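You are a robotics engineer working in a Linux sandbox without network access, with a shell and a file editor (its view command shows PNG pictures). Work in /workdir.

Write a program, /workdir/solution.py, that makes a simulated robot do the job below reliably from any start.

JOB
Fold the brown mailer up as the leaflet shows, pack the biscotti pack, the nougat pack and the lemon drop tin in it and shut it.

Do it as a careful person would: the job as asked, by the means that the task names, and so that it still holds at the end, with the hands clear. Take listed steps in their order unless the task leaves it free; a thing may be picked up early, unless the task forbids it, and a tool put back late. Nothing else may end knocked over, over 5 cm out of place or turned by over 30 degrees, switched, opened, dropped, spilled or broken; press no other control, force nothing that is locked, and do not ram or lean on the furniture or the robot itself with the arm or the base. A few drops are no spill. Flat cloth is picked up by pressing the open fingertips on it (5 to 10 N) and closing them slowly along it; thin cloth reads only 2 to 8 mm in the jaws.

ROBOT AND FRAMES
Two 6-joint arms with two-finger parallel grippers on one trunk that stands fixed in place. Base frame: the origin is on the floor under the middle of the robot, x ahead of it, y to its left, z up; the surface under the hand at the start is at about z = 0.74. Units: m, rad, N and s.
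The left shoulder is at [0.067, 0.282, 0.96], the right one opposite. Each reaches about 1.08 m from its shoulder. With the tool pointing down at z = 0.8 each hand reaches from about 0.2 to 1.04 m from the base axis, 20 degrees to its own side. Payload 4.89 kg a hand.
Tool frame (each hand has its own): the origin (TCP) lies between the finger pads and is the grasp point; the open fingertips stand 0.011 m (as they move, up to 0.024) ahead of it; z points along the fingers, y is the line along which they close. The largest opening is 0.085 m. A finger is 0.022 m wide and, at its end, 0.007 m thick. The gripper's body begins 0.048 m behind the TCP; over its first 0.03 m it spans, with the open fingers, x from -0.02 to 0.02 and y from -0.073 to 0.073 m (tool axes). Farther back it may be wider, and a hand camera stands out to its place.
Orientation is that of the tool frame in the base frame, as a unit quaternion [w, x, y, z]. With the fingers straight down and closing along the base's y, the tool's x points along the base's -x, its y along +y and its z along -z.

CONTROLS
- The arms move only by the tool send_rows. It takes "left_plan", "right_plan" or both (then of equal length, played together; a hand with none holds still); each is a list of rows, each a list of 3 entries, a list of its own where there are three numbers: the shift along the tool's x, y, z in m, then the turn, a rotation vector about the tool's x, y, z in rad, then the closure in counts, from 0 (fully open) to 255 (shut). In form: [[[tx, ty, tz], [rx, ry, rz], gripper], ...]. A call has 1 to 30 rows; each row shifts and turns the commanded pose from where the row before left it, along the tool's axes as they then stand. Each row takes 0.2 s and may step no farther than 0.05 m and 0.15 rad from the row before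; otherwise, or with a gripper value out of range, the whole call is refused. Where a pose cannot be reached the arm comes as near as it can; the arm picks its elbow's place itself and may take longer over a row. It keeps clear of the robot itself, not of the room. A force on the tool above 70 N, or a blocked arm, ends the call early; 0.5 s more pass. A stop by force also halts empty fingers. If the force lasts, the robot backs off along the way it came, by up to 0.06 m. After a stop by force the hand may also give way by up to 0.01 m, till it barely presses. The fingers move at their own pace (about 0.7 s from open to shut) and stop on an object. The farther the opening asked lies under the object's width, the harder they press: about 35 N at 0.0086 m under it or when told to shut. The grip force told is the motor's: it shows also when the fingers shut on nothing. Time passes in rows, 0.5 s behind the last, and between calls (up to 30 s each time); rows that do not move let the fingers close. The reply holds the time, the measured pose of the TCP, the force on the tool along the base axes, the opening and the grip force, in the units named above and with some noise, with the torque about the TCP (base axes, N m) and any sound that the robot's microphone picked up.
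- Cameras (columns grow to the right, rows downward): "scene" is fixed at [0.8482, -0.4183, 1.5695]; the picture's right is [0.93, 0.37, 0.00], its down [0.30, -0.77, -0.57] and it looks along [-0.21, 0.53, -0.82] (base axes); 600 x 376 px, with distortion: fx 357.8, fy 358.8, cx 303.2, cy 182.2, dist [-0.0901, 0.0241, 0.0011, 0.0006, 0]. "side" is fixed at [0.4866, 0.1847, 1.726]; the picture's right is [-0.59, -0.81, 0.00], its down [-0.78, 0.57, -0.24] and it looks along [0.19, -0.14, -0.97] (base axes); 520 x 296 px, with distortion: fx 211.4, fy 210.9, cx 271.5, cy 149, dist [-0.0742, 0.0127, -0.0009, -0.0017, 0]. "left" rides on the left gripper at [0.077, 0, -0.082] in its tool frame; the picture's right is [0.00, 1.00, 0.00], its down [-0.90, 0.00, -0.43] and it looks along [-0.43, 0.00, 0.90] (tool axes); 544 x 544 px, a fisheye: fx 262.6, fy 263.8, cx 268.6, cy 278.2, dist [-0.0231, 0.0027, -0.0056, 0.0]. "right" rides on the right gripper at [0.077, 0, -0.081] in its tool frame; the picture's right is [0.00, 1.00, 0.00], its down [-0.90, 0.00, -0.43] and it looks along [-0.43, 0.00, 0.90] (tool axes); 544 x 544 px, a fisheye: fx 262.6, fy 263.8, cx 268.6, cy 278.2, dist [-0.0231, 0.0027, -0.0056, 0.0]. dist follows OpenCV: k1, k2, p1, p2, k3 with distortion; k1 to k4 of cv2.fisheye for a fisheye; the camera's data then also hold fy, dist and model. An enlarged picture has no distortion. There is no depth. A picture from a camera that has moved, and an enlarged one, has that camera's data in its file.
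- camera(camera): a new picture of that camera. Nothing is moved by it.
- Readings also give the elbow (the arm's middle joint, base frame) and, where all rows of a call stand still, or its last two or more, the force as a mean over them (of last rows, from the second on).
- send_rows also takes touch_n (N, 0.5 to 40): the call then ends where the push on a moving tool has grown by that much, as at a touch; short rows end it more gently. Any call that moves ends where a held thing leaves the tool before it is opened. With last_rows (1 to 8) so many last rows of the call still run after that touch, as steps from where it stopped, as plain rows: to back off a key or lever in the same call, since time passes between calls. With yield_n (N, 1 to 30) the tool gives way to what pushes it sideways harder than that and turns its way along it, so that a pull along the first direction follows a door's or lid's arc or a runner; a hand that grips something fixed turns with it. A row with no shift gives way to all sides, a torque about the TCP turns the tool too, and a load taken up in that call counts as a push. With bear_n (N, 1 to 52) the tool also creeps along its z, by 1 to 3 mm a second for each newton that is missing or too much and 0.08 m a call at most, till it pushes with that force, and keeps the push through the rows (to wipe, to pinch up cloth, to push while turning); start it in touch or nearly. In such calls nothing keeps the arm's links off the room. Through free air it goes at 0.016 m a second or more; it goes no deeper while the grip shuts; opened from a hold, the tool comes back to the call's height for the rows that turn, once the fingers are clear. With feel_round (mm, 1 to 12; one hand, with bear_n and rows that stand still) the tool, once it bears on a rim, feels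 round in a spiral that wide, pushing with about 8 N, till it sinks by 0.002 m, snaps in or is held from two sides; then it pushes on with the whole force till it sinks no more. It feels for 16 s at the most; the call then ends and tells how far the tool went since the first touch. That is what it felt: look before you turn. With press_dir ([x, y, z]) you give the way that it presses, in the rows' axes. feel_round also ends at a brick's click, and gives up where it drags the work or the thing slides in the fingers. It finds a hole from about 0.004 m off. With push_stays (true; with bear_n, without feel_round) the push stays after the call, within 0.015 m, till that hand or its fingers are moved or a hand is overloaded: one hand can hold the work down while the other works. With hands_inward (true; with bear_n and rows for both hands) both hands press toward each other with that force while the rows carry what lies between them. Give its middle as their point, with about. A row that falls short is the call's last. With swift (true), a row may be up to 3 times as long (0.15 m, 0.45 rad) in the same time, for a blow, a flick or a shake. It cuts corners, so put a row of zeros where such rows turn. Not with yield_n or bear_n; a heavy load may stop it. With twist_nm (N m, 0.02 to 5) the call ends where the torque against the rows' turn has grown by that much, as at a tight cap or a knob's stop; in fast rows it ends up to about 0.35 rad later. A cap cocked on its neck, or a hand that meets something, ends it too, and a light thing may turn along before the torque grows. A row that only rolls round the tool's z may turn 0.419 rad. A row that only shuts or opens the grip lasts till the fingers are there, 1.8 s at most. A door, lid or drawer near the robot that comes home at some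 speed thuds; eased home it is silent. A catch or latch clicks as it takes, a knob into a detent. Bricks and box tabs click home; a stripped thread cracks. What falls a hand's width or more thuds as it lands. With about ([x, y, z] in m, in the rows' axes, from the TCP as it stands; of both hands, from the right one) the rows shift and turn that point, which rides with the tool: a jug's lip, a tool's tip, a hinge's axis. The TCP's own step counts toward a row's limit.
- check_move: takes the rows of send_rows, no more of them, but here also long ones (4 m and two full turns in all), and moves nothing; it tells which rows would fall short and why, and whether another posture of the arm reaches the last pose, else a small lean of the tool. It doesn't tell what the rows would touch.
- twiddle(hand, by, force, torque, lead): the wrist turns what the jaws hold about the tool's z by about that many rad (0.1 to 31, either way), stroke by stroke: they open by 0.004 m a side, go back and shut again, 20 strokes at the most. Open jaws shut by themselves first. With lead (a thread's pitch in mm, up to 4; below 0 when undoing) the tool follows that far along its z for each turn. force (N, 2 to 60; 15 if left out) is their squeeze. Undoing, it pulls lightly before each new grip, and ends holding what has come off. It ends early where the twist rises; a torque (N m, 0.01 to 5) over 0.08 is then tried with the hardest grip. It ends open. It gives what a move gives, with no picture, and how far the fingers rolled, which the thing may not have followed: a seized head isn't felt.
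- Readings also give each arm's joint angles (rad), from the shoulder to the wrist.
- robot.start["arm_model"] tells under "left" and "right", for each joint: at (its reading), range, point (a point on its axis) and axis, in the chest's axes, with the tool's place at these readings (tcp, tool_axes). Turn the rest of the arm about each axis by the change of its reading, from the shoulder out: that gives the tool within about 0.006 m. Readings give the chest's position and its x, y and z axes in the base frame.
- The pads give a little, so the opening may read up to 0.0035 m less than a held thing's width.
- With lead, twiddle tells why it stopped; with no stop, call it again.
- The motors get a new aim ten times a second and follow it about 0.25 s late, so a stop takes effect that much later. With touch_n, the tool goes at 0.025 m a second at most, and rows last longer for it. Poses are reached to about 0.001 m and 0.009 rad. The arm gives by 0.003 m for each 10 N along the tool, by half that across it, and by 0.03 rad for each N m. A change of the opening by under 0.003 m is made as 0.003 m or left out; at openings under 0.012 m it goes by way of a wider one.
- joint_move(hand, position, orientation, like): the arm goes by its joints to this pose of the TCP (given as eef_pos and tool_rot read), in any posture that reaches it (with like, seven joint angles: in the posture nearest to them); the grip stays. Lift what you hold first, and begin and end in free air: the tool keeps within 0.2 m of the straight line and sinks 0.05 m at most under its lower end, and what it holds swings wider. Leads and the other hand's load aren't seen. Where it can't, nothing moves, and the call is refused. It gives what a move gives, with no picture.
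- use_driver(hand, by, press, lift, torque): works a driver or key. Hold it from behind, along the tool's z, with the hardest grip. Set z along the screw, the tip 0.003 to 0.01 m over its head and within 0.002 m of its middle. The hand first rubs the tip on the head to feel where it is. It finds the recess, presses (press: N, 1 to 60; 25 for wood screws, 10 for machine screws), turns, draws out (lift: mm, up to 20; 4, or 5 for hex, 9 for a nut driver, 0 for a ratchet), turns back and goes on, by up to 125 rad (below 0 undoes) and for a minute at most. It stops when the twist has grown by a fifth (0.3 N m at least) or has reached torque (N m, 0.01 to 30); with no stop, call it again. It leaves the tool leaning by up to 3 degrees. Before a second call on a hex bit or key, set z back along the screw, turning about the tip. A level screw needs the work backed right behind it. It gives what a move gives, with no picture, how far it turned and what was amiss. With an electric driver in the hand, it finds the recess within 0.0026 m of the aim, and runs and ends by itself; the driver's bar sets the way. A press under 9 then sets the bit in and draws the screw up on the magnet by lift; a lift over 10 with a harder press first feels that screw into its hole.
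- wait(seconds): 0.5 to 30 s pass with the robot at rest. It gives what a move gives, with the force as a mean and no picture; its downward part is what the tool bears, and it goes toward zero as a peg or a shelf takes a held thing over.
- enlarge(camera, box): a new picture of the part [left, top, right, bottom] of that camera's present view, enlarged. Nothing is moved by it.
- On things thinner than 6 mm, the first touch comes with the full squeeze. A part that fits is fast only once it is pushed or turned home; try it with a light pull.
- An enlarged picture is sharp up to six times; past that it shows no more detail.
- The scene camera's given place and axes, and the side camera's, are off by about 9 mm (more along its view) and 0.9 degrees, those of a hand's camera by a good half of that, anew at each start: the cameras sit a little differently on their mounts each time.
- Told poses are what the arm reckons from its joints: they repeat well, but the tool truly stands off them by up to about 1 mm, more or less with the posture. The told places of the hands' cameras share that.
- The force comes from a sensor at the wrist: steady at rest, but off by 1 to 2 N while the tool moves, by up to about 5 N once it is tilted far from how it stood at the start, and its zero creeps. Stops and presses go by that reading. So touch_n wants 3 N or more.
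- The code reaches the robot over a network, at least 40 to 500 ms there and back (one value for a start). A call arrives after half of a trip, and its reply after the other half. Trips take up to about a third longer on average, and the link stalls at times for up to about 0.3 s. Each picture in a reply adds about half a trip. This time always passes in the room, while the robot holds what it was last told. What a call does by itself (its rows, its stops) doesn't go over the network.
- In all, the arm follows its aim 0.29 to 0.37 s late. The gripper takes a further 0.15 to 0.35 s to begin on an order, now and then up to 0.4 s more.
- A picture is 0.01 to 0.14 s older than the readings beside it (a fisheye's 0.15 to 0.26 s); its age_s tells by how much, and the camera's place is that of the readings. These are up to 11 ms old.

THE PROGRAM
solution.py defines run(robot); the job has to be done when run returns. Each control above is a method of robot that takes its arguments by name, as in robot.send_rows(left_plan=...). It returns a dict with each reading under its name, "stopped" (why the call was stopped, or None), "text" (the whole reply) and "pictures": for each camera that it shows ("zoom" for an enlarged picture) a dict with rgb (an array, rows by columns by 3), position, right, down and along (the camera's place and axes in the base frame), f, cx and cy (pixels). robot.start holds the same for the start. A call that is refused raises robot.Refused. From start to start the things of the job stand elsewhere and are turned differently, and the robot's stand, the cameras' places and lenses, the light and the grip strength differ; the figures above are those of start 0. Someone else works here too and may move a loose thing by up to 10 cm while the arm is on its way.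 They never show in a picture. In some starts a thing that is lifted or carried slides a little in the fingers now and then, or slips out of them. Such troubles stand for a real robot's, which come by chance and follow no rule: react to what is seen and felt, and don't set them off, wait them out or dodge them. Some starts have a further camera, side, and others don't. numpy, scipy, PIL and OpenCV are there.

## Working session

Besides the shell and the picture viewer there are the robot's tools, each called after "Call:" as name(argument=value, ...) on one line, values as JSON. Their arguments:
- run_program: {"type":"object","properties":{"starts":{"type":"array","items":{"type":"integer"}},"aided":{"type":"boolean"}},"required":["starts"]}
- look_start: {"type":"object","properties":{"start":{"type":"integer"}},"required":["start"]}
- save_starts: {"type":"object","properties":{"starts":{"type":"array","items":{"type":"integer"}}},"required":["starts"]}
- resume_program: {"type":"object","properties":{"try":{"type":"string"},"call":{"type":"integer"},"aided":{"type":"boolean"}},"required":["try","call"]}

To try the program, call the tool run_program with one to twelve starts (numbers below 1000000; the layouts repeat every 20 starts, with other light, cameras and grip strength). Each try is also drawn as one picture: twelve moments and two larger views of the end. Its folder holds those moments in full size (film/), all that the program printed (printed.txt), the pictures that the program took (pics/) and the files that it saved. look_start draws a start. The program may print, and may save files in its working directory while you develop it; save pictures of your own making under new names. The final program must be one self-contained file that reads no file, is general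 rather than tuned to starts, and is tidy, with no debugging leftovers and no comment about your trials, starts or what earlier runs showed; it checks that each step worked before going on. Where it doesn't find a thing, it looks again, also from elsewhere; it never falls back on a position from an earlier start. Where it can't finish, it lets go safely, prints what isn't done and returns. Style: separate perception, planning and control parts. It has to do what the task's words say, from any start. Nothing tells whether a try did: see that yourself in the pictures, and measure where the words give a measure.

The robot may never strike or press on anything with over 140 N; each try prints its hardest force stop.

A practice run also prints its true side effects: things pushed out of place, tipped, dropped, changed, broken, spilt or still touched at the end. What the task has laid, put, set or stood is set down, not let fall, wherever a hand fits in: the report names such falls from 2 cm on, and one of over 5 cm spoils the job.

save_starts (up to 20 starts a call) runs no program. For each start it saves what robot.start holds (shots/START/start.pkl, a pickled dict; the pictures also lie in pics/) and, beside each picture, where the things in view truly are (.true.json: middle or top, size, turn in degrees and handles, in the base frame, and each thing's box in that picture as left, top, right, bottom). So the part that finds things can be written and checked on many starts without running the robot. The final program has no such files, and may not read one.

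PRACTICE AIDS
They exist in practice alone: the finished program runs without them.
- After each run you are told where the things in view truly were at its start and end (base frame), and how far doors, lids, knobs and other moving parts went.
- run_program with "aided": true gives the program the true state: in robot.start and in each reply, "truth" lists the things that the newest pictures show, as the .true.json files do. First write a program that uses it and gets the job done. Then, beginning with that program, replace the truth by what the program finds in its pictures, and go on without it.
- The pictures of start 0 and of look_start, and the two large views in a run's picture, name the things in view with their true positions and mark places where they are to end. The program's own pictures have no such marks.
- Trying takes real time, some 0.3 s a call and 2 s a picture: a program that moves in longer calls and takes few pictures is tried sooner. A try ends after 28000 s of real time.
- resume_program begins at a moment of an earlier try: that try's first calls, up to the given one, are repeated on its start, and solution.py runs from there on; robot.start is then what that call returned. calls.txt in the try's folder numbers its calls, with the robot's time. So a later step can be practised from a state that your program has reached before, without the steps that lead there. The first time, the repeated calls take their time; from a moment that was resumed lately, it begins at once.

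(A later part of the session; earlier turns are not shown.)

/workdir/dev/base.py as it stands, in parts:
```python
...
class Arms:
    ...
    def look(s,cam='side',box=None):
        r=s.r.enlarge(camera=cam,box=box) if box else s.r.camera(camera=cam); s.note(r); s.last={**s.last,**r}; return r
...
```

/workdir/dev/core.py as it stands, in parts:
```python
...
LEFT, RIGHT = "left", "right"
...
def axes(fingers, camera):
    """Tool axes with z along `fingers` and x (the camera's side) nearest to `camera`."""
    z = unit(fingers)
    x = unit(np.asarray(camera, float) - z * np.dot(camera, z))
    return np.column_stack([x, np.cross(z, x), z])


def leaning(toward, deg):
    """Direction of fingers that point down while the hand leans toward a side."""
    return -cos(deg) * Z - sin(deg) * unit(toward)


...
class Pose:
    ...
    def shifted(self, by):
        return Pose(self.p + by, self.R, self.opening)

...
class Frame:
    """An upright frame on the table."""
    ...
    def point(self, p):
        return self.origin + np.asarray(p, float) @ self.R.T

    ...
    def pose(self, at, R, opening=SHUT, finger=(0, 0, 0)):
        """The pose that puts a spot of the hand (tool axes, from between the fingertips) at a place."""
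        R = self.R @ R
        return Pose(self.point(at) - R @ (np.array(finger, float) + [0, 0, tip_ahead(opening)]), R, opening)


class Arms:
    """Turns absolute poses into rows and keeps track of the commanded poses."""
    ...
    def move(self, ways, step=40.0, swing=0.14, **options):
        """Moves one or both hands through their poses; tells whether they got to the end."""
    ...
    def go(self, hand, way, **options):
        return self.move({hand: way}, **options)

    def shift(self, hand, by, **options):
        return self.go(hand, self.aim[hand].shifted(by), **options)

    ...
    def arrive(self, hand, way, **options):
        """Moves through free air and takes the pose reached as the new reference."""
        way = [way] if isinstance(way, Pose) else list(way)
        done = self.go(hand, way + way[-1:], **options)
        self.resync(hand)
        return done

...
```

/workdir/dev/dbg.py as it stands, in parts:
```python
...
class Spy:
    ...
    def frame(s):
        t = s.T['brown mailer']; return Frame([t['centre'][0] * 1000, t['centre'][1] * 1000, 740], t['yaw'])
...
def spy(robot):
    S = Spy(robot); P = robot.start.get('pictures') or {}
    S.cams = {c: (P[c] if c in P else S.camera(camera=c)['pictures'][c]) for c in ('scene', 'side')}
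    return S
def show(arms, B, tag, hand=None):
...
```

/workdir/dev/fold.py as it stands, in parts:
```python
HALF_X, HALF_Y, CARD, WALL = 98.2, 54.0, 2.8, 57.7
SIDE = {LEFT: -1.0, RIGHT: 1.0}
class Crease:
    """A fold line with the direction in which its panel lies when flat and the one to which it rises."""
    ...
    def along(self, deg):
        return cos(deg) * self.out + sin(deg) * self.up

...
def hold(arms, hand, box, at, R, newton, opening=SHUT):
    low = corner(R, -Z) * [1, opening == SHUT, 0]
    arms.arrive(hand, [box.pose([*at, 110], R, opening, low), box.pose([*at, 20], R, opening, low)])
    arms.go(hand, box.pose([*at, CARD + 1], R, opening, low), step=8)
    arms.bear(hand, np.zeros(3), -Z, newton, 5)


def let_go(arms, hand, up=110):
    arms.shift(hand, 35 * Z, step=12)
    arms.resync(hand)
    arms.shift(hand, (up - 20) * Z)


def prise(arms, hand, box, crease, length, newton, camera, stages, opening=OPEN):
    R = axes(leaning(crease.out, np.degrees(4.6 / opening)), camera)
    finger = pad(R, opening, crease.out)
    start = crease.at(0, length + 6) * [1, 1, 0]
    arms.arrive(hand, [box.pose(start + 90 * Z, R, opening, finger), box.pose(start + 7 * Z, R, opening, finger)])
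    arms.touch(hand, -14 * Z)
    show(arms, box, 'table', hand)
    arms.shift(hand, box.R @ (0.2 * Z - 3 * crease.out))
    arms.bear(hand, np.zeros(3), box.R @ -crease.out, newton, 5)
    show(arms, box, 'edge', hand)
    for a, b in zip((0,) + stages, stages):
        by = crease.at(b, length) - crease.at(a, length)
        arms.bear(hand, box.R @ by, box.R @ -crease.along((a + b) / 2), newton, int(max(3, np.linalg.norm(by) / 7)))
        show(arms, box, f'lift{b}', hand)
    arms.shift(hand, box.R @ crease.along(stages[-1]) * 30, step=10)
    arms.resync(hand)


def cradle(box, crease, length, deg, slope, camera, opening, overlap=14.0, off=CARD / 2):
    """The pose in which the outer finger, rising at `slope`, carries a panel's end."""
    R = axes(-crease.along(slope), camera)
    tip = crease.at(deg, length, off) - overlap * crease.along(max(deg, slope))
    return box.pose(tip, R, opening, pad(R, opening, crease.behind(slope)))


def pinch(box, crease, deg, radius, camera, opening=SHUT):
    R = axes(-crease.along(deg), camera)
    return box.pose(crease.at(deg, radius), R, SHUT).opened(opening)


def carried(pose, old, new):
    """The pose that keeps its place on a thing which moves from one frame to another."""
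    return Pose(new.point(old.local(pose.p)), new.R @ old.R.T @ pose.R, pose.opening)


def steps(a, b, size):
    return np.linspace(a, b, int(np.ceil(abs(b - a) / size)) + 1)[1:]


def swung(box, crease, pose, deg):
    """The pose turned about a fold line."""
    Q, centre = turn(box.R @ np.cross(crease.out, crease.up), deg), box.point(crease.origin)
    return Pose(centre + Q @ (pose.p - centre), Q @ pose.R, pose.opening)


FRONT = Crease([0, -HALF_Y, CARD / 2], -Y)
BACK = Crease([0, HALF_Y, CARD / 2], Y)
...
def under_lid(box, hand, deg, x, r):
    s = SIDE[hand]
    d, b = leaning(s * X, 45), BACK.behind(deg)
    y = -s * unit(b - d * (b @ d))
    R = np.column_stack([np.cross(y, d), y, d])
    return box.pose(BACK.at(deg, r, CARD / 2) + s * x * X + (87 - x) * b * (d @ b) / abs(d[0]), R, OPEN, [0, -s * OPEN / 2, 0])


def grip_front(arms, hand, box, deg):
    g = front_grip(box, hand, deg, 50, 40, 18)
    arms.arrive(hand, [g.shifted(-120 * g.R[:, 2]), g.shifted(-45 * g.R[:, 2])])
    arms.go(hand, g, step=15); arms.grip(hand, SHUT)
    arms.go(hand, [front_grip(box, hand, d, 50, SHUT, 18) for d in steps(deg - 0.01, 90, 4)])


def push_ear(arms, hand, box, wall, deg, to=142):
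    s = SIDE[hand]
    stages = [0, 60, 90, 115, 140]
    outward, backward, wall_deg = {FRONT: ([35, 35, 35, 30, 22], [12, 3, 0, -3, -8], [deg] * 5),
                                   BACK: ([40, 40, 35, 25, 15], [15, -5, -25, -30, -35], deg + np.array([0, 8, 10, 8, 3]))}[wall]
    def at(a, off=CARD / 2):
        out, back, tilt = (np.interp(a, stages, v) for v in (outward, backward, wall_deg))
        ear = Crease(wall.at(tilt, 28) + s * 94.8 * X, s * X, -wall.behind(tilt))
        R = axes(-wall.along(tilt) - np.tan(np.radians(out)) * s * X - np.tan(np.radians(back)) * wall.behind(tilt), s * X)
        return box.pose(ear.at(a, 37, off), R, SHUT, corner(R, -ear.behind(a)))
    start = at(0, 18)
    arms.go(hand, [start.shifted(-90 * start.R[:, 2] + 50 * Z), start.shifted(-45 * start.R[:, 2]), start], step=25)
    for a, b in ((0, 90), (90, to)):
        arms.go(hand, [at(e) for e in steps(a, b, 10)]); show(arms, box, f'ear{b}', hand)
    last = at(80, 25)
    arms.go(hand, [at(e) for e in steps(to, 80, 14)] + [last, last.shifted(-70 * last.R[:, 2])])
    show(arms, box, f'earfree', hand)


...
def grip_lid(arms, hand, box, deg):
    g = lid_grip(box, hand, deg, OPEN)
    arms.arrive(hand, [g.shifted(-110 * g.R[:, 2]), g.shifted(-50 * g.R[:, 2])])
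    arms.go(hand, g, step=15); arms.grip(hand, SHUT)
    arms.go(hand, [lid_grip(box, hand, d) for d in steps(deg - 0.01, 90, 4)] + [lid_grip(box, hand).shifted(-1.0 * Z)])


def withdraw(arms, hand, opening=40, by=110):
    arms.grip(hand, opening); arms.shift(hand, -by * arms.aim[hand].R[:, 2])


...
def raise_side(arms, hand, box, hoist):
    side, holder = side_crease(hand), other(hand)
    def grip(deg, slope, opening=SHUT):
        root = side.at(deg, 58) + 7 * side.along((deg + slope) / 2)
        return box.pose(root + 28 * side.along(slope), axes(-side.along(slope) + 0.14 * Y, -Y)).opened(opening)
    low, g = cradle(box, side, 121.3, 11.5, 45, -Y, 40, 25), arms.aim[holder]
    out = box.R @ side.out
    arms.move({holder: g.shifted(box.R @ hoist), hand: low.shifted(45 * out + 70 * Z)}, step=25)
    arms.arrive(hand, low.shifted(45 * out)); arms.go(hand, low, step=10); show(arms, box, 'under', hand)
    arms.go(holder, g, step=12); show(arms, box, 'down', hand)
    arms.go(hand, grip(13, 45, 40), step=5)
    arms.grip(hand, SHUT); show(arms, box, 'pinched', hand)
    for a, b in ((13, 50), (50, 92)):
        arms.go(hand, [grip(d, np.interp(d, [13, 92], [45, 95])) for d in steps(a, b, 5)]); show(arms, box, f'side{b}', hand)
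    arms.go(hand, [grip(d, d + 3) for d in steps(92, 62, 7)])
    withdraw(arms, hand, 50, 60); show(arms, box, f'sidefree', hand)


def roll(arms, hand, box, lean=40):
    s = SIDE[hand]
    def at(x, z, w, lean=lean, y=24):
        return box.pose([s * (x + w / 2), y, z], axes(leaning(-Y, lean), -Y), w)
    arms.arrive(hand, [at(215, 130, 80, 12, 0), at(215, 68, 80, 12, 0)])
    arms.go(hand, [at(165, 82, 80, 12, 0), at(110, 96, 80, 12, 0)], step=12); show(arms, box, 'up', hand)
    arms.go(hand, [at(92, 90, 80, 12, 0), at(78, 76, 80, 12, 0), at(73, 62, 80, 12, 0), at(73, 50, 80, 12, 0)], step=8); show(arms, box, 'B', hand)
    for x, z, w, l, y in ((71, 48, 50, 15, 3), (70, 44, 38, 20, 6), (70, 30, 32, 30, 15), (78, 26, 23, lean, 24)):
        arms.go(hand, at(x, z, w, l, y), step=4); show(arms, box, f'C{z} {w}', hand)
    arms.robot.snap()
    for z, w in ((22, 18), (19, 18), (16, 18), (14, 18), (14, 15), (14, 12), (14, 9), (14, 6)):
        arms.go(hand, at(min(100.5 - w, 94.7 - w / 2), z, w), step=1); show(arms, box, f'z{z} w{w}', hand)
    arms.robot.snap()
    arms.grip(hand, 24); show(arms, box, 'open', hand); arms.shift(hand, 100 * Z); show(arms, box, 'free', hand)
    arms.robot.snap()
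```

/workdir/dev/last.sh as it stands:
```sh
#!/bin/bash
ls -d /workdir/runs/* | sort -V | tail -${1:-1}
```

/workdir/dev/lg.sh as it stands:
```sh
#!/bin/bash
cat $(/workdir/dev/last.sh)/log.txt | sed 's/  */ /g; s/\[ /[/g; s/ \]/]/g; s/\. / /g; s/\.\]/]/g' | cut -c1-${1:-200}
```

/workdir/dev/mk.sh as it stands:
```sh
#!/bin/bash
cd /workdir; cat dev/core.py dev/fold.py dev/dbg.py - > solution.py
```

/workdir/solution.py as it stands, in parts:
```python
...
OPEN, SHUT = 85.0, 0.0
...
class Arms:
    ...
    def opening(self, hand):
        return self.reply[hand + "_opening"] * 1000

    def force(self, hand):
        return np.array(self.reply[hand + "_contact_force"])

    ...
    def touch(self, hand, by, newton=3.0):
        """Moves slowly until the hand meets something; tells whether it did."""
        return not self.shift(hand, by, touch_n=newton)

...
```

```bash
cd /workdir; python3 - <<'E'
s=open('dev/fold.py').read()
s=s.replace("def push_ear(arms, hand, box, wall, deg, to=142):","def push_ear(arms, hand, box, wall, deg, to=160):")
s=s.replace("stages = [0, 60, 90, 115, 140]","stages = [0, 60, 90, 115, 140, 160]")
s=s.replace("FRONT: ([35, 35, 35, 30, 22], [12, 3, 0, -3, -8], [deg] * 5)","FRONT: ([35, 35, 35, 30, 22, 15], [12, 3, 0, -3, -8, -14], [deg] * 6)")
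s=s.replace("BACK: ([40, 40, 35, 25, 15], [15, -5, -25, -30, -35], deg + np.array([0, 8, 10, 8, 3]))","BACK: ([40, 40, 35, 25, 15, 10], [15, -5, -25, -30, -35, -35], deg + np.array([0, 8, 12, 8, -1, -7]))")
i=s.index('def roll'); s=s[:i]+'''def roll(arms, hand, box):
    s, R = SIDE[hand], axes(leaning(-Y, 12), -Y)
    at = lambda x, z, w: box.pose([s * (x + w / 2), 0, z], R, w)
    arms.arrive(hand, [at(215, 130, 80), at(215, 68, 80)])
    arms.go(hand, [at(165, 82, 80), at(110, 96, 80)], step=12); show(arms, box, 'up', hand)
    arms.go(hand, [at(92, 90, 80), at(78, 76, 80), at(73, 62, 80)], step=8); show(arms, box, 'A', hand)
    for x, z, w in ((73, 50, 80), (70, 46, 38), (72, 36, 30), (78, 29, 23), (83, 25, 18), (87, 22, 14), (89.5, 19, 10.5), (94.7, 17, 0)):
        arms.go(hand, at(x, z, w), step=3); show(arms, box, f'C{z} {w}', hand)
    arms.grip(hand, 24); show(arms, box, 'open', hand); arms.shift(hand, 100 * Z); show(arms, box, 'free', hand)


def fold_front(arms, box, look):
    hold(arms, LEFT, box, (-5, 12), axes(leaning([-1, 0.6, 0], 42), [-1, -1, 0]), 38)
    front = Crease([25, -HALF_Y, CARD / 2], -Y)
    prise(arms, RIGHT, box, front, WALL, 15, X, (10, 22, 35, 48), 50)
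    box = look()
    s = cradle(box, front, WALL, 19, 58, X, 36)
    arms.arrive(RIGHT, [s.shifted(box.R @ [0, -25, 50]), s.shifted(box.R @ [0, -25, 0])])
    arms.go(RIGHT, [cradle(box, front, WALL, d, 58, X, 36) for d in (19, 30, 40, 50, 58)], step=6)
    arms.go(RIGHT, pinch(box, front, 58, 36, X, 36), step=3); arms.grip(RIGHT, 0); show(arms, box, 'pinched', RIGHT)
    let_go(arms, LEFT); arms.go(LEFT, box.pose([-200, 0, 200], axes(-Z, -Y)))
    for a, b in ((58, 135), (135, 153), (153, 90)):
        arms.go(RIGHT, [pinch(box, front, d, 38, X) for d in steps(a, b, 7)]); show(arms, box, f'to{b}', RIGHT)
    return box


def fold_back(arms, box):
    g = arms.aim[RIGHT]
    low = under_lid(box, LEFT, 7.5, 72, 169)
    arms.move({RIGHT: [g.shifted(box.R @ [0, 5, 55]), g.shifted(box.R @ [0, 19, 110])], LEFT: low.shifted(box.R @ [-40, 0, 70])}, step=20)
    arms.arrive(LEFT, low.shifted(box.R @ [-40, 0, 0]))
    arms.go(LEFT, low, step=10); show(arms, box, 'under', LEFT)
    arms.go(RIGHT, [g.shifted(box.R @ [0, 5, 55]), g], step=15); show(arms, box, 'down', LEFT)
    arms.grip(RIGHT, 30); arms.shift(RIGHT, 60 * Z)
    hold(arms, RIGHT, box, (0, -10), axes(leaning([1, -0.6, 0], 20), [0, -1, 0]), 30); show(arms, box, 'held', RIGHT)
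    arms.go(LEFT, [under_lid(box, LEFT, d, np.interp(d, [7.5, 90], [72, 62]), np.interp(d, [7.5, 90], [169, 148])) for d in steps(7.5, 90, 5)]); show(arms, box, 'up', LEFT)
    arms.shift(LEFT, box.R @ [0, 41, 0], step=15); arms.grip(LEFT, 0); arms.shift(LEFT, 1.5 * Z); show(arms, box, 'pinch', LEFT)
    let_go(arms, RIGHT); arms.go(RIGHT, box.pose([250, -50, 200], axes(-Z, -Y)))
    g = arms.aim[LEFT]
    arms.go(LEFT, [swung(box, BACK, g, d) for d in steps(0, 53, 6)]); show(arms, box, 'over', LEFT)
    arms.go(LEFT, [swung(box, BACK, g, d) for d in steps(53, -15, 6)]); withdraw(arms, LEFT, 50, 70); show(arms, box, 'free', LEFT)
'''
s=s.replace("        show(arms, box, f'lift{b}', hand)\n","").replace("    show(arms, box, 'table', hand)\n","")
s=s.replace("    arms.shift(hand, box.R @ crease.along(stages[-1]) * 30, step=10)","    show(arms, box, 'lifted', hand)\n    arms.shift(hand, box.R @ crease.along(stages[-1]) * 30, step=10)")
s=s.replace("""    for a, b in ((0, 90), (90, to)):
        arms.go(hand, [at(e) for e in steps(a, b, 10)]); show(arms, box, f'ear{b}', hand)
""","""    arms.go(hand, [at(e) for e in steps(0, to, 10)]); show(arms, box, 'ear', hand)
""").replace("    show(arms, box, f'earfree', hand)\n","")
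open('dev/fold.py','w').write(s)
E
dev/mk.sh <<'E'
def run(robot):
    S = spy(robot); A = Arms(S); B = S.frame()
    B = fold_front(A, B, S.frame); F = Frame([575, -60, 740], -90)
    A.go(RIGHT, carried(A.aim[RIGHT], B, F), step=10); B = F
    fold_back(A, B); B = S.frame()
    grip_front(A, LEFT, B, 88); B = S.frame(); show(A, B, 'grip', LEFT)
    push_ear(A, RIGHT, B, BACK, 67); push_ear(A, RIGHT, B, FRONT, 90)
    grip_front(A, RIGHT, B, 90); withdraw(A, LEFT); show(A, B, 'swap', RIGHT)
    push_ear(A, LEFT, B, BACK, 67); push_ear(A, LEFT, B, FRONT, 90)
    grip_lid(A, LEFT, B, 67); withdraw(A, RIGHT);  show(A, B, 'lid', LEFT)
    raise_side(A, RIGHT, B, [0, 0, 46])
    roll(A, RIGHT, B)
E
```

```text
(no output)
```

Call:
run_program(starts=[18], aided=true)

```text
start 18: the program ran to its end; ended at 197 s after 95 calls; force stops 0; side effects: none; picture: runs/028_start18/film.png
truly, at the start (base frame, m): brown mailer middle [0.635, -0.072, 0.741], turned -94.0 degrees; biscotti pack middle [0.548, 0.277, 0.751], turned -170.0 degrees; brown mailer inside top [0.639, -0.072, 0.743], turned -94.0 degrees; nougat pack middle [0.763, 0.211, 0.749], turned 21.0 degrees; lemon drop tin middle [0.506, -0.341, 0.75], turned -153.0 degrees; brown mailer left inner wall middle [0.648, 0.119, 0.741], turned to 0.0 degrees (shut 90.0, open 0.0); brown mailer left wall top middle [0.646, 0.088, 0.741], turned to 0.0 degrees (shut 90.0, open 0.0); brown mailer right front ear middle [0.545, -0.185, 0.741], turned to -0.0 degrees (shut 90.0, open 0.0); brown mailer left front ear middle [0.561, 0.052, 0.741], turned to -0.0 degrees (shut 90.0, open 0.0); brown mailer left outer wall middle [0.643, 0.055, 0.741], turned to -0.0 degrees (shut 90.0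, open 0.0); brown mailer right outer wall middle [0.626, -0.199, 0.741], turned to -0.0 degrees (shut 90.0, open 0.0); brown mailer right wall top middle [0.624, -0.231, 0.741], turned to 0.0 degrees (shut 90.0, open 0.0); brown mailer front wall middle [0.552, -0.066, 0.741], turned to 0.0 degrees (shut 90.0, open 0.0); brown mailer right inner wall middle [0.622, -0.263, 0.741], turned to 0.0 degrees (shut 90.0, open 0.0); brown mailer left back ear middle [0.724, 0.041, 0.741], turned to 0.0 degrees (shut 90.0, open 0.0); brown mailer right back ear middle [0.708, -0.196, 0.741], turned to 0.0 degrees (shut 90.0, open 0.0)
truly, at the end (base frame, m): brown mailer middle [0.635, -0.072, 0.742], turned -95.0 degrees; biscotti pack middle [0.548, 0.277, 0.751], turned -170.0 degrees; brown mailer inside top [0.639, -0.072, 0.743], turned -95.0 degrees; nougat pack middle [0.763, 0.211, 0.749], turned 21.0 degrees; lemon drop tin middle [0.506, -0.341, 0.75], turned -153.0 degrees; brown mailer right outer wall middle [0.623, -0.199, 0.742], turned to -0.0 degrees (shut 90.0, open 0.0); brown mailer right wall top middle [0.62, -0.231, 0.742], turned to -0.0 degrees (shut 90.0, open 0.0); brown mailer right front ear middle [0.542, -0.182, 0.742], turned to 0.0 degrees (shut 90.0, open 0.0); brown mailer right back ear middle [0.705, -0.198, 0.742], turned to 0.0 degrees (shut 90.0, open 0.0); brown mailer right inner wall middle [0.617, -0.263, 0.742], turned to 0.0 degrees (shut 90.0, open 0.0); brown mailer left back ear middle [0.727, 0.039, 0.742], turned to 0.0 degrees (shut 90.0, open 0.0); brown mailer back wall middle [0.718, -0.08, 0.742], turned to -0.0 degrees (shut 90.0, open 0.0); brown mailer left outer wall middle [0.647, 0.055, 0.742], turned to 0.0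 degrees (shut 90.0, open 0.0); brown mailer front wall middle [0.552, -0.064, 0.742], turned to 0.0 degrees (shut 90.0, open 0.0); brown mailer left wall top middle [0.65, 0.087, 0.742], turned to -0.0 degrees (shut 90.0, open 0.0); brown mailer left lid wing middle [0.809, 0.02, 0.742], turned to 0.0 degrees (shut 90.0, open 0.0)
truly, parts that move: brown mailer left inner wall turns from 90 (shut) to 0 (open) degrees: 0 at the start, 0 to 0 on the way, -0 at the end; brown mailer left wall top turns from 90 (shut) to 0 (open) degrees: 0 at the start, 0 to 0 on the way, -0 at the end; brown mailer right front ear turns from 90 (shut) to 0 (open) degrees: -0 at the start, -0 to -0 on the way, 0 at the end; brown mailer left front ear turns from 90 (shut) to 0 (open) degrees: -0 at the start, -0 to -0 on the way, 0 at the end; brown mailer left outer wall turns from 90 (shut) to 0 (open) degrees: -0 at the start, -0 to 0.1 on the way, 0 at the end; brown mailer right outer wall turns from 90 (shut) to 0 (open) degrees: -0 at the start, -0 to -0 on the way, -0 at the end; brown mailer right wall top turns from 90 (shut) to 0 (open) degrees: 0 at the start, 0 to 0 on the way, -0 at the end; brown mailer front wall turns from 90 (shut) to 0 (open) degrees: 0 at the start, 0 to 0 on the way, 0 at the end
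```

```bash
cd /workdir; dev/lg.sh
```

```text
 7 edge R[25 -78.1 4.9] w51 F[-0.7 -4.4 5.7] LF[-2.4 -8.1 38.7] box[-0 1] 0 | 
 11 lifted R[25.7 -21.5 29.1] w50 F[-0.5 -0.3 -0.4] LF[-2.6 -8.3 39.6] box[-0 1] 0 | 
 16 pinched R[24.8 -72.8 31.5] w0 F[-0.2 -1.8 -0.5] LF[-2.1 -4.8 38.2] box[0 0] 0 | 
 20 to135 R[24.9 -26.3 27] w0 F[1.3 2.2 -0.2] LF[0.4 0.2 -0.1] box[0 -1] 0 | 
 21 to153 R[24.7 -18.5 17.7] w0 F[1.8 2.4 2.7] LF[0.3 0 -0.3] box[-1 -1] 0 | 
 22 to90 R[25 -54 37.9] w0 F[-0.3 0.1 -0.8] LF[0.1 -0.2 -0.2] box[-1 -1] 0 | 
 26 under L[-42.6 216.8 37.1] w85 F[-1.2 -1 2] RF[-0.7 0 -0.2] box[17 58] -5 | 
 27 down L[-42.8 216.8 37] w85 F[-0.6 -1.1 1.7] RF[-0.2 0.2 0.1] box[17 58] -5 | 
 32 held R[-4.9 0.4 4.1] w0 F[2 -6.3 29.5] LF[-0.3 -0.4 1.1] box[17 58] -5 | 
 33 up L[-61.5 13.1 148.3] w85 F[0.1 -0.5 0.3] RF[2.2 -6.1 29.8] box[17 58] -5 | 
 36 pinch L[-53.2 54.4 141.2] w0 F[0.1 -1 0.3] RF[1.9 -6.1 29.2] box[17 58] -5 | 
 40 over L[-52.3 -56.9 85.1] w0 F[0.4 -1.4 0.5] RF[-0.4 0.1 -0.6] box[17 58] -5 | 
 43 free L[-103.8 103.9 186.7] w50 F[0.1 -0.4 0.4] RF[-0.3 -0.2 -0.4] box[17 58] -5 | 
 47 grip L[-49.6 -54.1 37.5] w0 F[0 -0.5 0.1] RF[-0.8 0.5 -0.5] box[0 0] 0 | 
 49 ear R[70.7 50.2 29.7] w0 F[-0.6 0 -0.6] LF[-0.1 -0.3 -0.1] box[0 0] 0 | 
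 52 ear R[70.8 -36.7 25.9] w0 F[0.3 0.9 -0.7] LF[-0.1 -0.1 -0.1] box[0 0] 0 | 
 59 swap R[49.3 -53.2 37.1] w0 F[-0.2 0.3 -0.7] LF[-0.1 -0.4 -0.3] box[0 0] 0 | 
 61 ear L[-71 50.4 30.3] w0 F[-0.3 -0.4 0.3] RF[-0.3 -0.1 -1.1] box[0 0] 0 | 
 64 ear L[-70.5 -35.9 25.6] w0 F[-0.6 0.1 -0.2] RF[-0.4 -0.1 -1.3] box[0 0] 0 | 
 71 lid L[-56.6 53.7 141.8] w0 F[0 -0.4 0.6] RF[-0.3 0.4 -1] box[0 0] 0 | 
 74 under R[186 0.7 20.8] w40 F[0.7 0.6 -1.1] LF[-0.2 -0.5 0.2] box[-5 2] 0 | 
 75 down R[186.1 0.7 20.8] w40 F[0.5 0.7 -1.3] LF[0.1 -0.4 0.5] box[-5 2] 0 | 
 77 pinched R[180.8 -0.1 38] w0 F[-0.1 -0.2 -1.9] LF[0.2 -0.6 0.5] box[-5 2] 0 | 
 78 side50 R[149.2 0.3 77.4] w0 F[-0.4 -0 -1.1] LF[0.2 -0.7 0.5] box[-5 2] 0 | 
 79 side92 R[92.5 0.6 94.6] w0 F[-0.5 -0.3 -0.4] LF[-0 -0.7 0.5] box[-5 2] 0 | 
 82 sidefree R[166.2 -8.2 141] w50 F[-0.5 -0 -1.4] LF[0.2 -0.5 0.3] box[-5 2] 0 | 
 84 up R[150 0.4 95.7] w80 F[-0.5 -1 -0.6] LF[0.2 -0.4 0.4] box[-5 2] 0 | 
 85 A R[113.5 0.6 61.7] w80 F[-1 -0.9 -0.2] LF[0.1 -0.5 0.5] box[-5 2] 0 | 
 86 C50 80 R[113.4 0.6 50.4] w80 F[-0.7 -0.6 -0.1] LF[0.1 -0.4 0.6] box[-5 2] 0 | 
 87 C46 38 R[89 0.8 45.7] w38 F[0.1 -0.8 -0.5] LF[-0 -0.6 0.3] box[-5 2] 0 | 
 88 C36 30 R[87 0.7 36] w30 F[-0.1 -0.6 0] LF[0.1 -0.5 0.3] box[-5 2] 0 | 
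 89 C29 23 R[89.5 0.8 28.8] w23 F[-0.3 -0.5 -0.6] LF[0.2 -0.5 0.4] box[-5 2] 0 | 
 90 C25 18 R[91.8 0.7 24.9] w18 F[-0.7 -0.9 -0.5] LF[0.1 -0.4 0.4] box[-5 2] 0 | 
 91 C22 14 R[94.1 0.4 22.1] w14 F[-1 -0.7 0.6] LF[0.3 -0.6 0.3] box[-5 2] 0 | 
 92 C19 10.5 R[94.6 0.7 19.5] w10 F[-0.4 -0.9 -0.2] LF[0.1 -0.6 0.4] box[-5 2] 0 | 
 93 C17 0 R[94.7 0.7 17.6] w0 F[-0.6 -0.5 -0.4] LF[0.1 -0.7 0.6] box[-5 2] 0 | 
 94 open R[94.7 0.6 18] w24 F[-0.4 -0.5 -0.4] LF[0.1 -0.5 0.6] box[-5 2] 0 | 
 95 free R[94.6 0.3 117.2] w24 F[-0.4 -0.5 -0.7] LF[0.4 -0.6 0.4] box[-5 2] 0 | 
```

```bash
cd /workdir
python3 - <<'E'
s=open('dev/fold.py').read()
s=s.replace("""    arms.touch(hand, -14 * Z)
    arms.shift(hand, box.R @ (0.2 * Z - 3 * crease.out))
""","""    idle = arms.force(hand)[2]
    arms.touch(hand, -14 * Z); show(arms, box, 'touch', hand)
    for _ in range(6):
        arms.go(hand, [arms.aim[hand].shifted(-0.6 * Z)] * 3); show(arms, box, 'settle', hand)
        if arms.force(hand)[2] - idle > 1.2: break
    arms.shift(hand, box.R @ (-7 * crease.out), step=2.5); show(arms, box, 'slid', hand)
""")
s=s.replace("arms.grip(RIGHT, 0); show(arms, box, 'pinched', RIGHT)","arms.grip(RIGHT, 0); show(arms, box, 'pinched', RIGHT); assert arms.opening(RIGHT) > 1.5")
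s=s.replace("show(arms, box, 'pinch', LEFT)","show(arms, box, 'pinch', LEFT); assert arms.opening(LEFT) > 1.5")
s=s.replace("arms.grip(hand, SHUT); show(arms, box, 'pinched', hand)","arms.grip(hand, SHUT); assert arms.opening(hand) > 1.5")
open('dev/fold.py','w').write(s)
E
sed -n '/^def run/,$p' solution.py > tmp/run.py; dev/mk.sh < tmp/run.py
```

```text
(no output)
```

Call:
run_program(starts=[18], aided=true)

```text
start 18: the program ran to its end; ended at 201 s after 96 calls; force stops 0; side effects: treat box lid is still touched; treat box flap is still touched; picture: runs/029_start18/film.png
truly, at the start (base frame, m): brown mailer middle [0.635, -0.072, 0.741], turned -94.0 degrees; biscotti pack middle [0.548, 0.277, 0.751], turned -170.0 degrees; brown mailer inside top [0.639, -0.072, 0.743], turned -94.0 degrees; nougat pack middle [0.763, 0.211, 0.749], turned 21.0 degrees; lemon drop tin middle [0.506, -0.341, 0.75], turned -153.0 degrees; brown mailer left inner wall middle [0.648, 0.119, 0.741], turned to 0.0 degrees (shut 90.0, open 0.0); brown mailer left wall top middle [0.646, 0.088, 0.741], turned to 0.0 degrees (shut 90.0, open 0.0); brown mailer right front ear middle [0.545, -0.185, 0.741], turned to -0.0 degrees (shut 90.0, open 0.0); brown mailer left front ear middle [0.561, 0.052, 0.741], turned to -0.0 degrees (shut 90.0, open 0.0); brown mailer left outer wall middle [0.643, 0.055, 0.741], turned to -0.0 degrees (shut 90.0, open 0.0); brown mailer right outer wall middle [0.626, -0.199, 0.741], turned to -0.0 degrees (shut 90.0, open 0.0); brown mailer right wall top middle [0.624, -0.231, 0.741], turned to 0.0 degrees (shut 90.0, open 0.0); brown mailer front wall middle [0.552, -0.066, 0.741], turned to 0.0 degrees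 (shut 90.0, open 0.0); brown mailer right inner wall middle [0.622, -0.263, 0.741], turned to 0.0 degrees (shut 90.0, open 0.0); brown mailer left back ear middle [0.724, 0.041, 0.741], turned to 0.0 degrees (shut 90.0, open 0.0); brown mailer right back ear middle [0.708, -0.196, 0.741], turned to 0.0 degrees (shut 90.0, open 0.0)
truly, at the end (base frame, m): brown mailer middle [0.57, -0.061, 0.742], turned -89.0 degrees; biscotti pack middle [0.548, 0.277, 0.751], turned -170.0 degrees; brown mailer inside top [0.574, -0.061, 0.743], turned -89.0 degrees; nougat pack middle [0.763, 0.211, 0.749], turned 21.0 degrees; lemon drop tin middle [0.506, -0.341, 0.75], turned -153.0 degrees; brown mailer left lid wing middle [0.626, 0.049, 0.852], turned to 0.1 degrees (shut 90.0, open 0.0); brown mailer right lid wing middle [0.631, -0.167, 0.853], turned to 0.0 degrees (shut 90.0, open 0.0); brown mailer right inner wall middle [0.573, -0.171, 0.806], turned to 71.2 degrees (shut 90.0, open 0.0); brown mailer tuck flap middle [0.629, -0.059, 0.93], turned to -0.1 degrees (shut 90.0, open 0.0); brown mailer lid middle [0.629, -0.059, 0.852], turned to 3.5 degrees (shut 90.0, open 0.0); brown mailer right wall top middle [0.574, -0.196, 0.791], turned to 32.4 degrees (shut 90.0, open 0.0); brown mailer right front ear middle [0.535, -0.159, 0.775], turned to 84.4 degrees (shut 90.0, open 0.0); brown mailer right back ear middle [0.605, -0.158, 0.772], turned to 83.3 degrees (shut 90.0, open 0.0); brown mailer right outer wall middle [0.573, -0.178, 0.765], turned to 51.1 degrees (shut 90.0, open 0.0); brown mailer left back ear middle [0.6, 0.04, 0.771], turned to 77.8 degrees (shut 90.0, open 0.0); brown mailer back wall middle [0.626, -0.06, 0.771], turned to 86.0 degrees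 (shut 90.0, open 0.0)
truly, parts that move: brown mailer left inner wall turns from 90 (shut) to 0 (open) degrees: 0 at the start, 0 to 0 on the way, -0 at the end; brown mailer left wall top turns from 90 (shut) to 0 (open) degrees: 0 at the start, 0 to 0 on the way, 0 at the end; brown mailer right front ear turns from 90 (shut) to 0 (open) degrees: -0 at the start, -9.2 to 164.3 on the way, 84.4 at the end; brown mailer left front ear turns from 90 (shut) to 0 (open) degrees: -0 at the start, -9.2 to 163.8 on the way, 83.4 at the end; brown mailer left outer wall turns from 90 (shut) to 0 (open) degrees: -0 at the start, -0 to 0.1 on the way, 0 at the end; brown mailer right outer wall turns from 90 (shut) to 0 (open) degrees: -0 at the start, -0 to 90.5 on the way, 51.1 at the end; brown mailer right wall top turns from 90 (shut) to 0 (open) degrees: 0 at the start, 0 to 64.8 on the way, 32.4 at the end; brown mailer front wall turns from 90 (shut) to 0 (open) degrees: 0 at the start, 0 to 143.1 on the way, 78.8 at the end
```

```bash
cd /workdir; dev/lg.sh
```

```text
 5 touch R[25.4 -92.3 2.4] w50 F[-0.5 -0.5 0.4] LF[-2 -10.6 39.7] box[0 0] 0 | 
 6 settle R[25.5 -92.8 2.4] w50 F[-0.1 0.3 1.2] LF[-2.2 -10.5 39.6] box[0 0] 0 | 
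 7 slid R[25 -86.3 2.7] w51 F[-0.3 -2.5 1.3] LF[-1.9 -10.1 39.3] box[0 0] 0 | 
 8 edge R[25.4 -83.5 2.4] w52 F[1.5 -10.8 2.9] LF[-2.2 -4.6 37.4] box[-0 2] 0 | 
 12 lifted R[25.9 -60.5 46.1] w53 F[1.9 -11.6 6.1] LF[-2.2 0.4 36.1] box[-0 4] 1 | f=50
 17 pinched R[24.8 -73.7 31.7] w3 F[1.7 -4.1 0.1] LF[-2.2 -0 36.4] box[0 0] 0 | f=58
 21 to135 R[24.9 -26.3 27.7] w3 F[1.3 2.4 1.5] LF[0.1 0 -0.3] box[-0 2] 0 | f=134
 22 to153 R[24.1 -19.1 24.4] w6 F[2.8 0.8 21] LF[-0.2 -0 -0.5] box[-1 7] 0 | f=143 LfE=-9 RfE=-9
 23 to90 R[23.8 -54.2 38] w3 F[0.1 1 -0.9] LF[-0.1 -0 -0.5] box[-2 -0] 0 | f=90 LfE=-2 RfE=-2
 27 under L[-42.7 215.8 37.3] w85 F[-1.3 0.5 -0.5] RF[1.3 -0.6 -0.2] box[1 16] -1 tilt20 | f=70 LfE=-2 RfE=-2
 28 down L[-42.6 215.6 37.5] w85 F[-1.1 -0.7 -0.5] RF[0.2 1.1 0.3] box[-1 1] -1 tilt2 | b=2 f=92 LfE=-2 RfE=-2
 33 held R[-4.5 1.4 4] w0 F[2 -6.1 28.8] LF[-0.3 -0.2 -0.3] box[1 1] -1 | b=4 f=75 LfE=-2 lid=3 RfE=-2
 34 up L[-62.9 13.1 150.4] w85 F[-1.1 0.7 0.3] RF[3 -4.1 28.2] box[2 2] -2 | b=86 f=75 LfE=-2 lid=9 RfE=-2
 37 pinch L[-53.3 54.6 141.7] w4 F[-1.9 2.1 -3.1] RF[2.9 -4.6 28.8] box[2 2] -2 | b=90 f=75 LfE=-2 RfE=-2
 41 over L[-53.4 -57.6 89.8] w3 F[-1.2 -3.7 6.8] RF[-0.4 -0.3 -0.3] box[2 -2] 1 | b=136 f=75 LbE=-2 LfE=-2 lid=8
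 44 free L[-104.8 103.7 187.8] w50 F[-0.1 -0.7 0.2] RF[-0.3 -0.5 -0.4] box[2 -2] 1 | b=66 RfE=-2
 48 grip L[-48.2 -55 37.6] w3 F[-0.8 -1 1.6] RF[-0.3 -0.1 -0.2] box[0 0] 0 | b=63 f=90 LfE=-2 RfE=-2
 50 ear R[71.4 50.8 30.9] w0 F[-0.1 -0.6 -0.4] LF[-0.7 0.1 0.3] box[0 1] 1 | b=54 f=89 LfE=-2 RbE=153 RfE=-2
 53 ear R[70.7 -35.4 26.8] w0 F[0 2.1 -0.7] LF[-0.6 -0.8 0.5] box[0 0] 0 | b=55 f=89 LfE=-2 RbE=78 RfE=164
 60 swap R[49.5 -54.2 37.6] w3 F[-0.3 0.8 -0.4] LF[-0 -0.3 -0.5] box[0 0] 0 | b=55 f=89 LfE=-2 RbE=78 RfE=84
 62 ear L[-72.1 51 30.7] w0 F[-0.5 -1.3 0.2] RF[-0.4 0.8 -0.1] box[1 1] 0 | b=53 f=89 LbE=153 LfE=-2 RbE=78 RfE=84
 65 ear L[-71.2 -36.5 26.8] w0 F[-0.8 1 0.1] RF[0.7 -0.1 -0.6] box[0 0] 0 | b=54 f=89 LbE=78 LfE=164 RbE=78 RfE=84
 72 lid L[-56.5 54.4 143.7] w3 F[0.6 0.3 3.4] RF[-0.5 0.3 -0.8] box[-0 -1] 0 | b=88 f=76 LbE=78 LfE=84 RbE=78 RfE=84
 75 under R[185.7 -0 20.7] w40 F[1 1 -2.4] LF[-1.2 -0.8 -0.5] box[-2 4] 0 tilt23 | b=66 LbE=78 RbE=78 RfE=84 Rout=3
 76 down R[185.7 0 20.6] w40 F[0 0.9 -2.4] LF[0.9 -0.4 3.9] box[-0 -2] 0 | b=87 LbE=78 lid=2 RbE=78 RfE=84 Rin=3 Rout=8 Rtop=4
 79 side50 R[149.4 -0.4 78.1] w3 F[-0.2 0.6 -2.9] LF[-0.6 -0.4 3.5] box[1 -4] 0 | b=86 LbE=78 lid=4 RbE=83 RfE=84 Rin=9 Rout=51 Rtop=8
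 80 side92 R[94.1 -0.5 93.9] w3 F[3 -1.3 -3] LF[-3.1 -0.6 3.7] box[-0 -4] 0 tilt1 | b=86 LbE=78 lid=4 RbE=90 RfE=90 Rin=2 Rout=90 Rtop=3
 83 sidefree R[167 -8.9 141.1] w50 F[-1 0.1 -1] LF[0.9 -0.1 3.3] box[1 -4] 0 | b=86 LbE=78 lid=4 RbE=81 RfE=84 Rin=2 Rout=42
 85 up R[149.9 0.2 95.2] w80 F[-0.1 -0.3 -0.5] LF[-0 -0.4 3.3] box[-0 -4] 0 | b=86 LbE=78 lid=4 RbE=89 RfE=89 Rin=5 Rout=88 Rtop=4
 86 A R[112 0.7 64.9] w82 F[-1 0.1 4.8] LF[-1.4 -0.5 2.2] box[-0 -4] 0 | b=86 LbE=78 lid=4 RbE=90 RfE=97 Rin=22 Rout=90 Rtop=65
 87 C50 80 R[111.4 1.2 53.3] w82 F[-2.3 0.1 5.7] LF[-1.2 -0.3 2.1] box[-0 -4] 0 | b=86 f=74 lid=4 RbE=89 RfE=92 Rin=58 Rout=88 Rtop=62
 88 C46 38 R[88.6 0.1 45.5] w38 F[-0.7 -1.1 1.3] LF[1.3 -0.4 1.9] box[1 -3] 1 | b=86 f=75 lid=3 RbE=89 RfE=89 Rin=78 Rout=87 Rtop=54
 89 C36 30 R[86.9 0.5 36.9] w30 F[-0.9 -0.7 3.5] LF[1.1 -0.8 3.1] box[1 -3] 1 | b=86 f=75 lid=3 RbE=89 RfE=89 Rin=90 Rout=88 Rtop=52
 90 C29 23 R[89.7 0.7 33.5] w22 F[3.4 -0.9 11.1] LF[-0 -0.7 2.5] box[-0 -3] 1 | b=86 f=75 lid=3 RbE=89 RfE=89 Rin=110 Rout=89 Rtop=46
 91 C25 18 R[89.6 0.4 28.6] w23 F[-5.6 -1.7 9] LF[1.3 -0.5 2.9] box[-0 -3] 1 | b=86 f=76 lid=3 RbE=89 RfE=89 Rin=113 Rout=89 Rtop=45
 92 C22 14 R[91.6 0.4 26.4] w18 F[-5.5 -2.6 10.8] LF[1.3 -0.8 3] box[1 -3] 1 | b=86 f=76 lid=3 RbE=90 RfE=89 Rin=116 Rout=90 Rtop=49
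 93 C19 10.5 R[93.9 0.5 24.8] w13 F[-1.3 -3.9 14.3] LF[1 -0.4 2.2] box[1 -3] 1 | b=87 f=78 lid=3 RbE=90 RfE=90 Rin=122 Rout=90 Rtop=51
 94 C17 0 R[95.4 0.9 22.4] w10 F[4.2 -2.3 13.6] LF[0.4 -0.6 2.8] box[1 -3] 1 | b=87 f=78 lid=3 RbE=90 RfE=90 Rin=123 Rout=90 Rtop=55
 95 open R[95.1 0.6 23.4] w24 F[-2.4 -0.1 1.3] LF[1.6 -0.5 3.2] box[1 -3] 1 | b=87 f=79 lid=3 RbE=90 RfE=90 Rin=119 Rout=90 Rtop=47
 96 free R[94.4 -0.3 117] w24 F[-0.6 -0.8 -0.7] LF[1.1 -0.5 2.7] box[1 -4] 0 | b=86 LbE=78 lid=4 RbE=83 RfE=84 Rin=71 Rout=51 Rtop=32
```

```bash
cd /workdir
dev/mk.sh <<'E'
def run(robot):
    S = spy(robot); A = Arms(S); B = S.frame(); A.aim[RIGHT].opening = 0
    B = Frame([635, -72, 740], -94); B = Frame(B.point([0, 4, 0]), -93)
    front = Crease([25, -HALF_Y, CARD / 2], -Y)
    g = A.aim[RIGHT]; B = Frame(S.frame().point([0, -2, 0]), S.frame().yaw)
    def swing(a, b): A.go(RIGHT, [swung(B, front, g, d - 135) for d in steps(a, b, 7)])
    def rest(tag):
        show(A, B, 'at', RIGHT); swing(135, 95); A.grip(RIGHT, 20); A.grip(RIGHT, 50); S.wait(seconds=1); show(A, B, tag, RIGHT); A.grip(RIGHT, 0)
    rest('first')
    for k in range(2):
        swing(95, 135); S.wait(seconds=30); rest('hold30')
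    for k in range(2):
        for j in range(3): swing(95, 135); swing(135, 95)
        swing(95, 135); rest('4 short')
    for k in range(2):
        for j in range(3): swing(95, 135); swing(135, 60); swing(60, 95)
        swing(95, 135); rest('4 long')
E
```

```text
(no output)
```

Call:
resume_program(try="runs/029_start18", call=21, aided=true)

```text
start 18: the program ran to its end; ended at 236 s after 75 calls; force stops 0; side effects: treat box front is still touched; picture: runs/030_start18/film.png
truly, at the start (base frame, m): brown mailer middle [0.635, -0.072, 0.741], turned -94.0 degrees; biscotti pack middle [0.548, 0.277, 0.751], turned -170.0 degrees; brown mailer inside top [0.639, -0.072, 0.743], turned -94.0 degrees; nougat pack middle [0.763, 0.211, 0.749], turned 21.0 degrees; lemon drop tin middle [0.506, -0.341, 0.75], turned -153.0 degrees; brown mailer left inner wall middle [0.648, 0.119, 0.741], turned to 0.0 degrees (shut 90.0, open 0.0); brown mailer left wall top middle [0.646, 0.088, 0.741], turned to 0.0 degrees (shut 90.0, open 0.0); brown mailer right front ear middle [0.545, -0.185, 0.741], turned to -0.0 degrees (shut 90.0, open 0.0); brown mailer left front ear middle [0.561, 0.052, 0.741], turned to -0.0 degrees (shut 90.0, open 0.0); brown mailer left outer wall middle [0.643, 0.055, 0.741], turned to -0.0 degrees (shut 90.0, open 0.0); brown mailer right outer wall middle [0.626, -0.199, 0.741], turned to -0.0 degrees (shut 90.0, open 0.0); brown mailer right wall top middle [0.624, -0.231, 0.741], turned to 0.0 degrees (shut 90.0, open 0.0); brown mailer front wall middle [0.552, -0.066, 0.741], turned to 0.0 degrees (shut 90.0, open 0.0); brown mailer right inner wall middle [0.622, -0.263, 0.741], turned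 to 0.0 degrees (shut 90.0, open 0.0); brown mailer left back ear middle [0.724, 0.041, 0.741], turned to 0.0 degrees (shut 90.0, open 0.0); brown mailer right back ear middle [0.708, -0.196, 0.741], turned to 0.0 degrees (shut 90.0, open 0.0)
truly, at the end (base frame, m): brown mailer middle [0.642, -0.069, 0.742], turned -93.0 degrees; biscotti pack middle [0.548, 0.277, 0.751], turned -170.0 degrees; brown mailer inside top [0.646, -0.069, 0.743], turned -93.0 degrees; nougat pack middle [0.763, 0.211, 0.749], turned 21.0 degrees; lemon drop tin middle [0.506, -0.341, 0.75], turned -153.0 degrees; brown mailer front wall middle [0.59, -0.066, 0.77], turned to 94.4 degrees (shut 90.0, open 0.0); brown mailer right front ear middle [0.584, -0.185, 0.769], turned to -0.7 degrees (shut 90.0, open 0.0); brown mailer right outer wall middle [0.635, -0.196, 0.742], turned to 0.0 degrees (shut 90.0, open 0.0); brown mailer back wall middle [0.725, -0.073, 0.742], turned to 0.1 degrees (shut 90.0, open 0.0); brown mailer left front ear middle [0.596, 0.052, 0.769], turned to -0.7 degrees (shut 90.0, open 0.0); brown mailer right wall top middle [0.634, -0.229, 0.742], turned to -0.0 degrees (shut 90.0, open 0.0); brown mailer right back ear middle [0.717, -0.192, 0.742], turned to 0.1 degrees (shut 90.0, open 0.0); brown mailer left outer wall middle [0.649, 0.058, 0.742], turned to 0.0 degrees (shut 90.0, open 0.0); brown mailer right inner wall middle [0.632, -0.26, 0.742], turned to 0.0 degrees (shut 90.0, open 0.0); brown mailer left wall top middle [0.651, 0.091, 0.742], turned to 0.0 degrees (shut 90.0, open 0.0); brown mailer left back ear middle [0.73, 0.045, 0.742], turned to 0.2 degrees (shut 90.0, open 0.0)
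truly, parts that move: brown mailer left inner wall turns from 90 (shut) to 0 (open) degrees: 0 at the start, 0 to 0 on the way, -0 at the end; brown mailer left wall top turns from 90 (shut) to 0 (open) degrees: 0 at the start, 0 to 0 on the way, 0 at the end; brown mailer right front ear turns from 90 (shut) to 0 (open) degrees: -0 at the start, -0.7 to -0 on the way, -0.7 at the end; brown mailer left front ear turns from 90 (shut) to 0 (open) degrees: -0 at the start, -0.7 to -0 on the way, -0.7 at the end; brown mailer left outer wall turns from 90 (shut) to 0 (open) degrees: -0 at the start, -0 to 0.2 on the way, 0 at the end; brown mailer right outer wall turns from 90 (shut) to 0 (open) degrees: -0 at the start, -0 to 0.1 on the way, 0 at the end; brown mailer right wall top turns from 90 (shut) to 0 (open) degrees: 0 at the start, 0 to 0 on the way, -0 at the end; brown mailer front wall turns from 90 (shut) to 0 (open) degrees: 0 at the start, 0 to 134.8 on the way, 94.4 at the end
```

```bash
cd /workdir; dev/lg.sh
```

```text
 2 at R[25 -26.2 27.8] w3 F[1.3 2.4 1.5] LF[0.1 0 -0.3] box[-0 2] 0 | f=134
 6 first R[24.4 -49.7 42.3] w50 F[-0.2 1 0.2] LF[0.3 -0.2 -0.3] box[-1 5] 0 | f=68
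 9 at R[24.8 -27 28.1] w3 F[0.4 3.3 2.4] LF[0.1 -0.1 -0.5] box[-1 -0] 0 | f=135
 13 hold30 R[24.5 -50.1 42.3] w50 F[-0.3 1 -0.2] LF[0.1 -0.1 -0.2] box[-2 1] 0 | f=80
 16 at R[24.8 -27 28.1] w3 F[0.1 2.7 3] LF[0.1 -0.2 -0.2] box[-1 -0] 0 | f=135
 20 hold30 R[24.4 -50 42.9] w50 F[-0.3 0.9 -0.3] LF[0.2 0 0.1] box[-2 1] 0 | f=80
 28 at R[24.8 -25.8 28.5] w3 F[0.3 2.6 3.2] LF[-0.1 0.3 -0.5] box[-2 1] 0 | f=135
 32 4 short R[24.6 -49.2 43.1] w50 F[-0.4 0.9 -0.5] LF[0 0 -0.1] box[-2 2] 0 | f=80
 40 at R[24.9 -25.9 29.3] w3 F[0.1 2.3 0.7] LF[0 0 0.1] box[-2 1] 0 | f=134
 44 4 short R[24.5 -48.6 44] w50 F[-0.6 -0.2 -0.3] LF[-0.1 -0.1 0.1] box[-2 3] 0 | f=80
 55 at R[24.7 -25.4 30.5] w3 F[0.4 3.1 0.7] LF[0 0 -0.1] box[-2 -0] 0 | f=134
 59 4 long R[24.5 -48 45.6] w50 F[-0.6 0.3 -0.6] LF[0 0 0] box[-2 3] 0 | f=80
 70 at R[25.2 -25 32.1] w3 F[1.3 2.9 0.8] LF[0 0 0] box[-3 -1] 0 | f=134
 74 4 long R[24.3 -47.5 47.3] w50 F[-0.8 0.6 -0.7] LF[0.1 -0.1 0.1] box[-3 3] 0 | f=80
```

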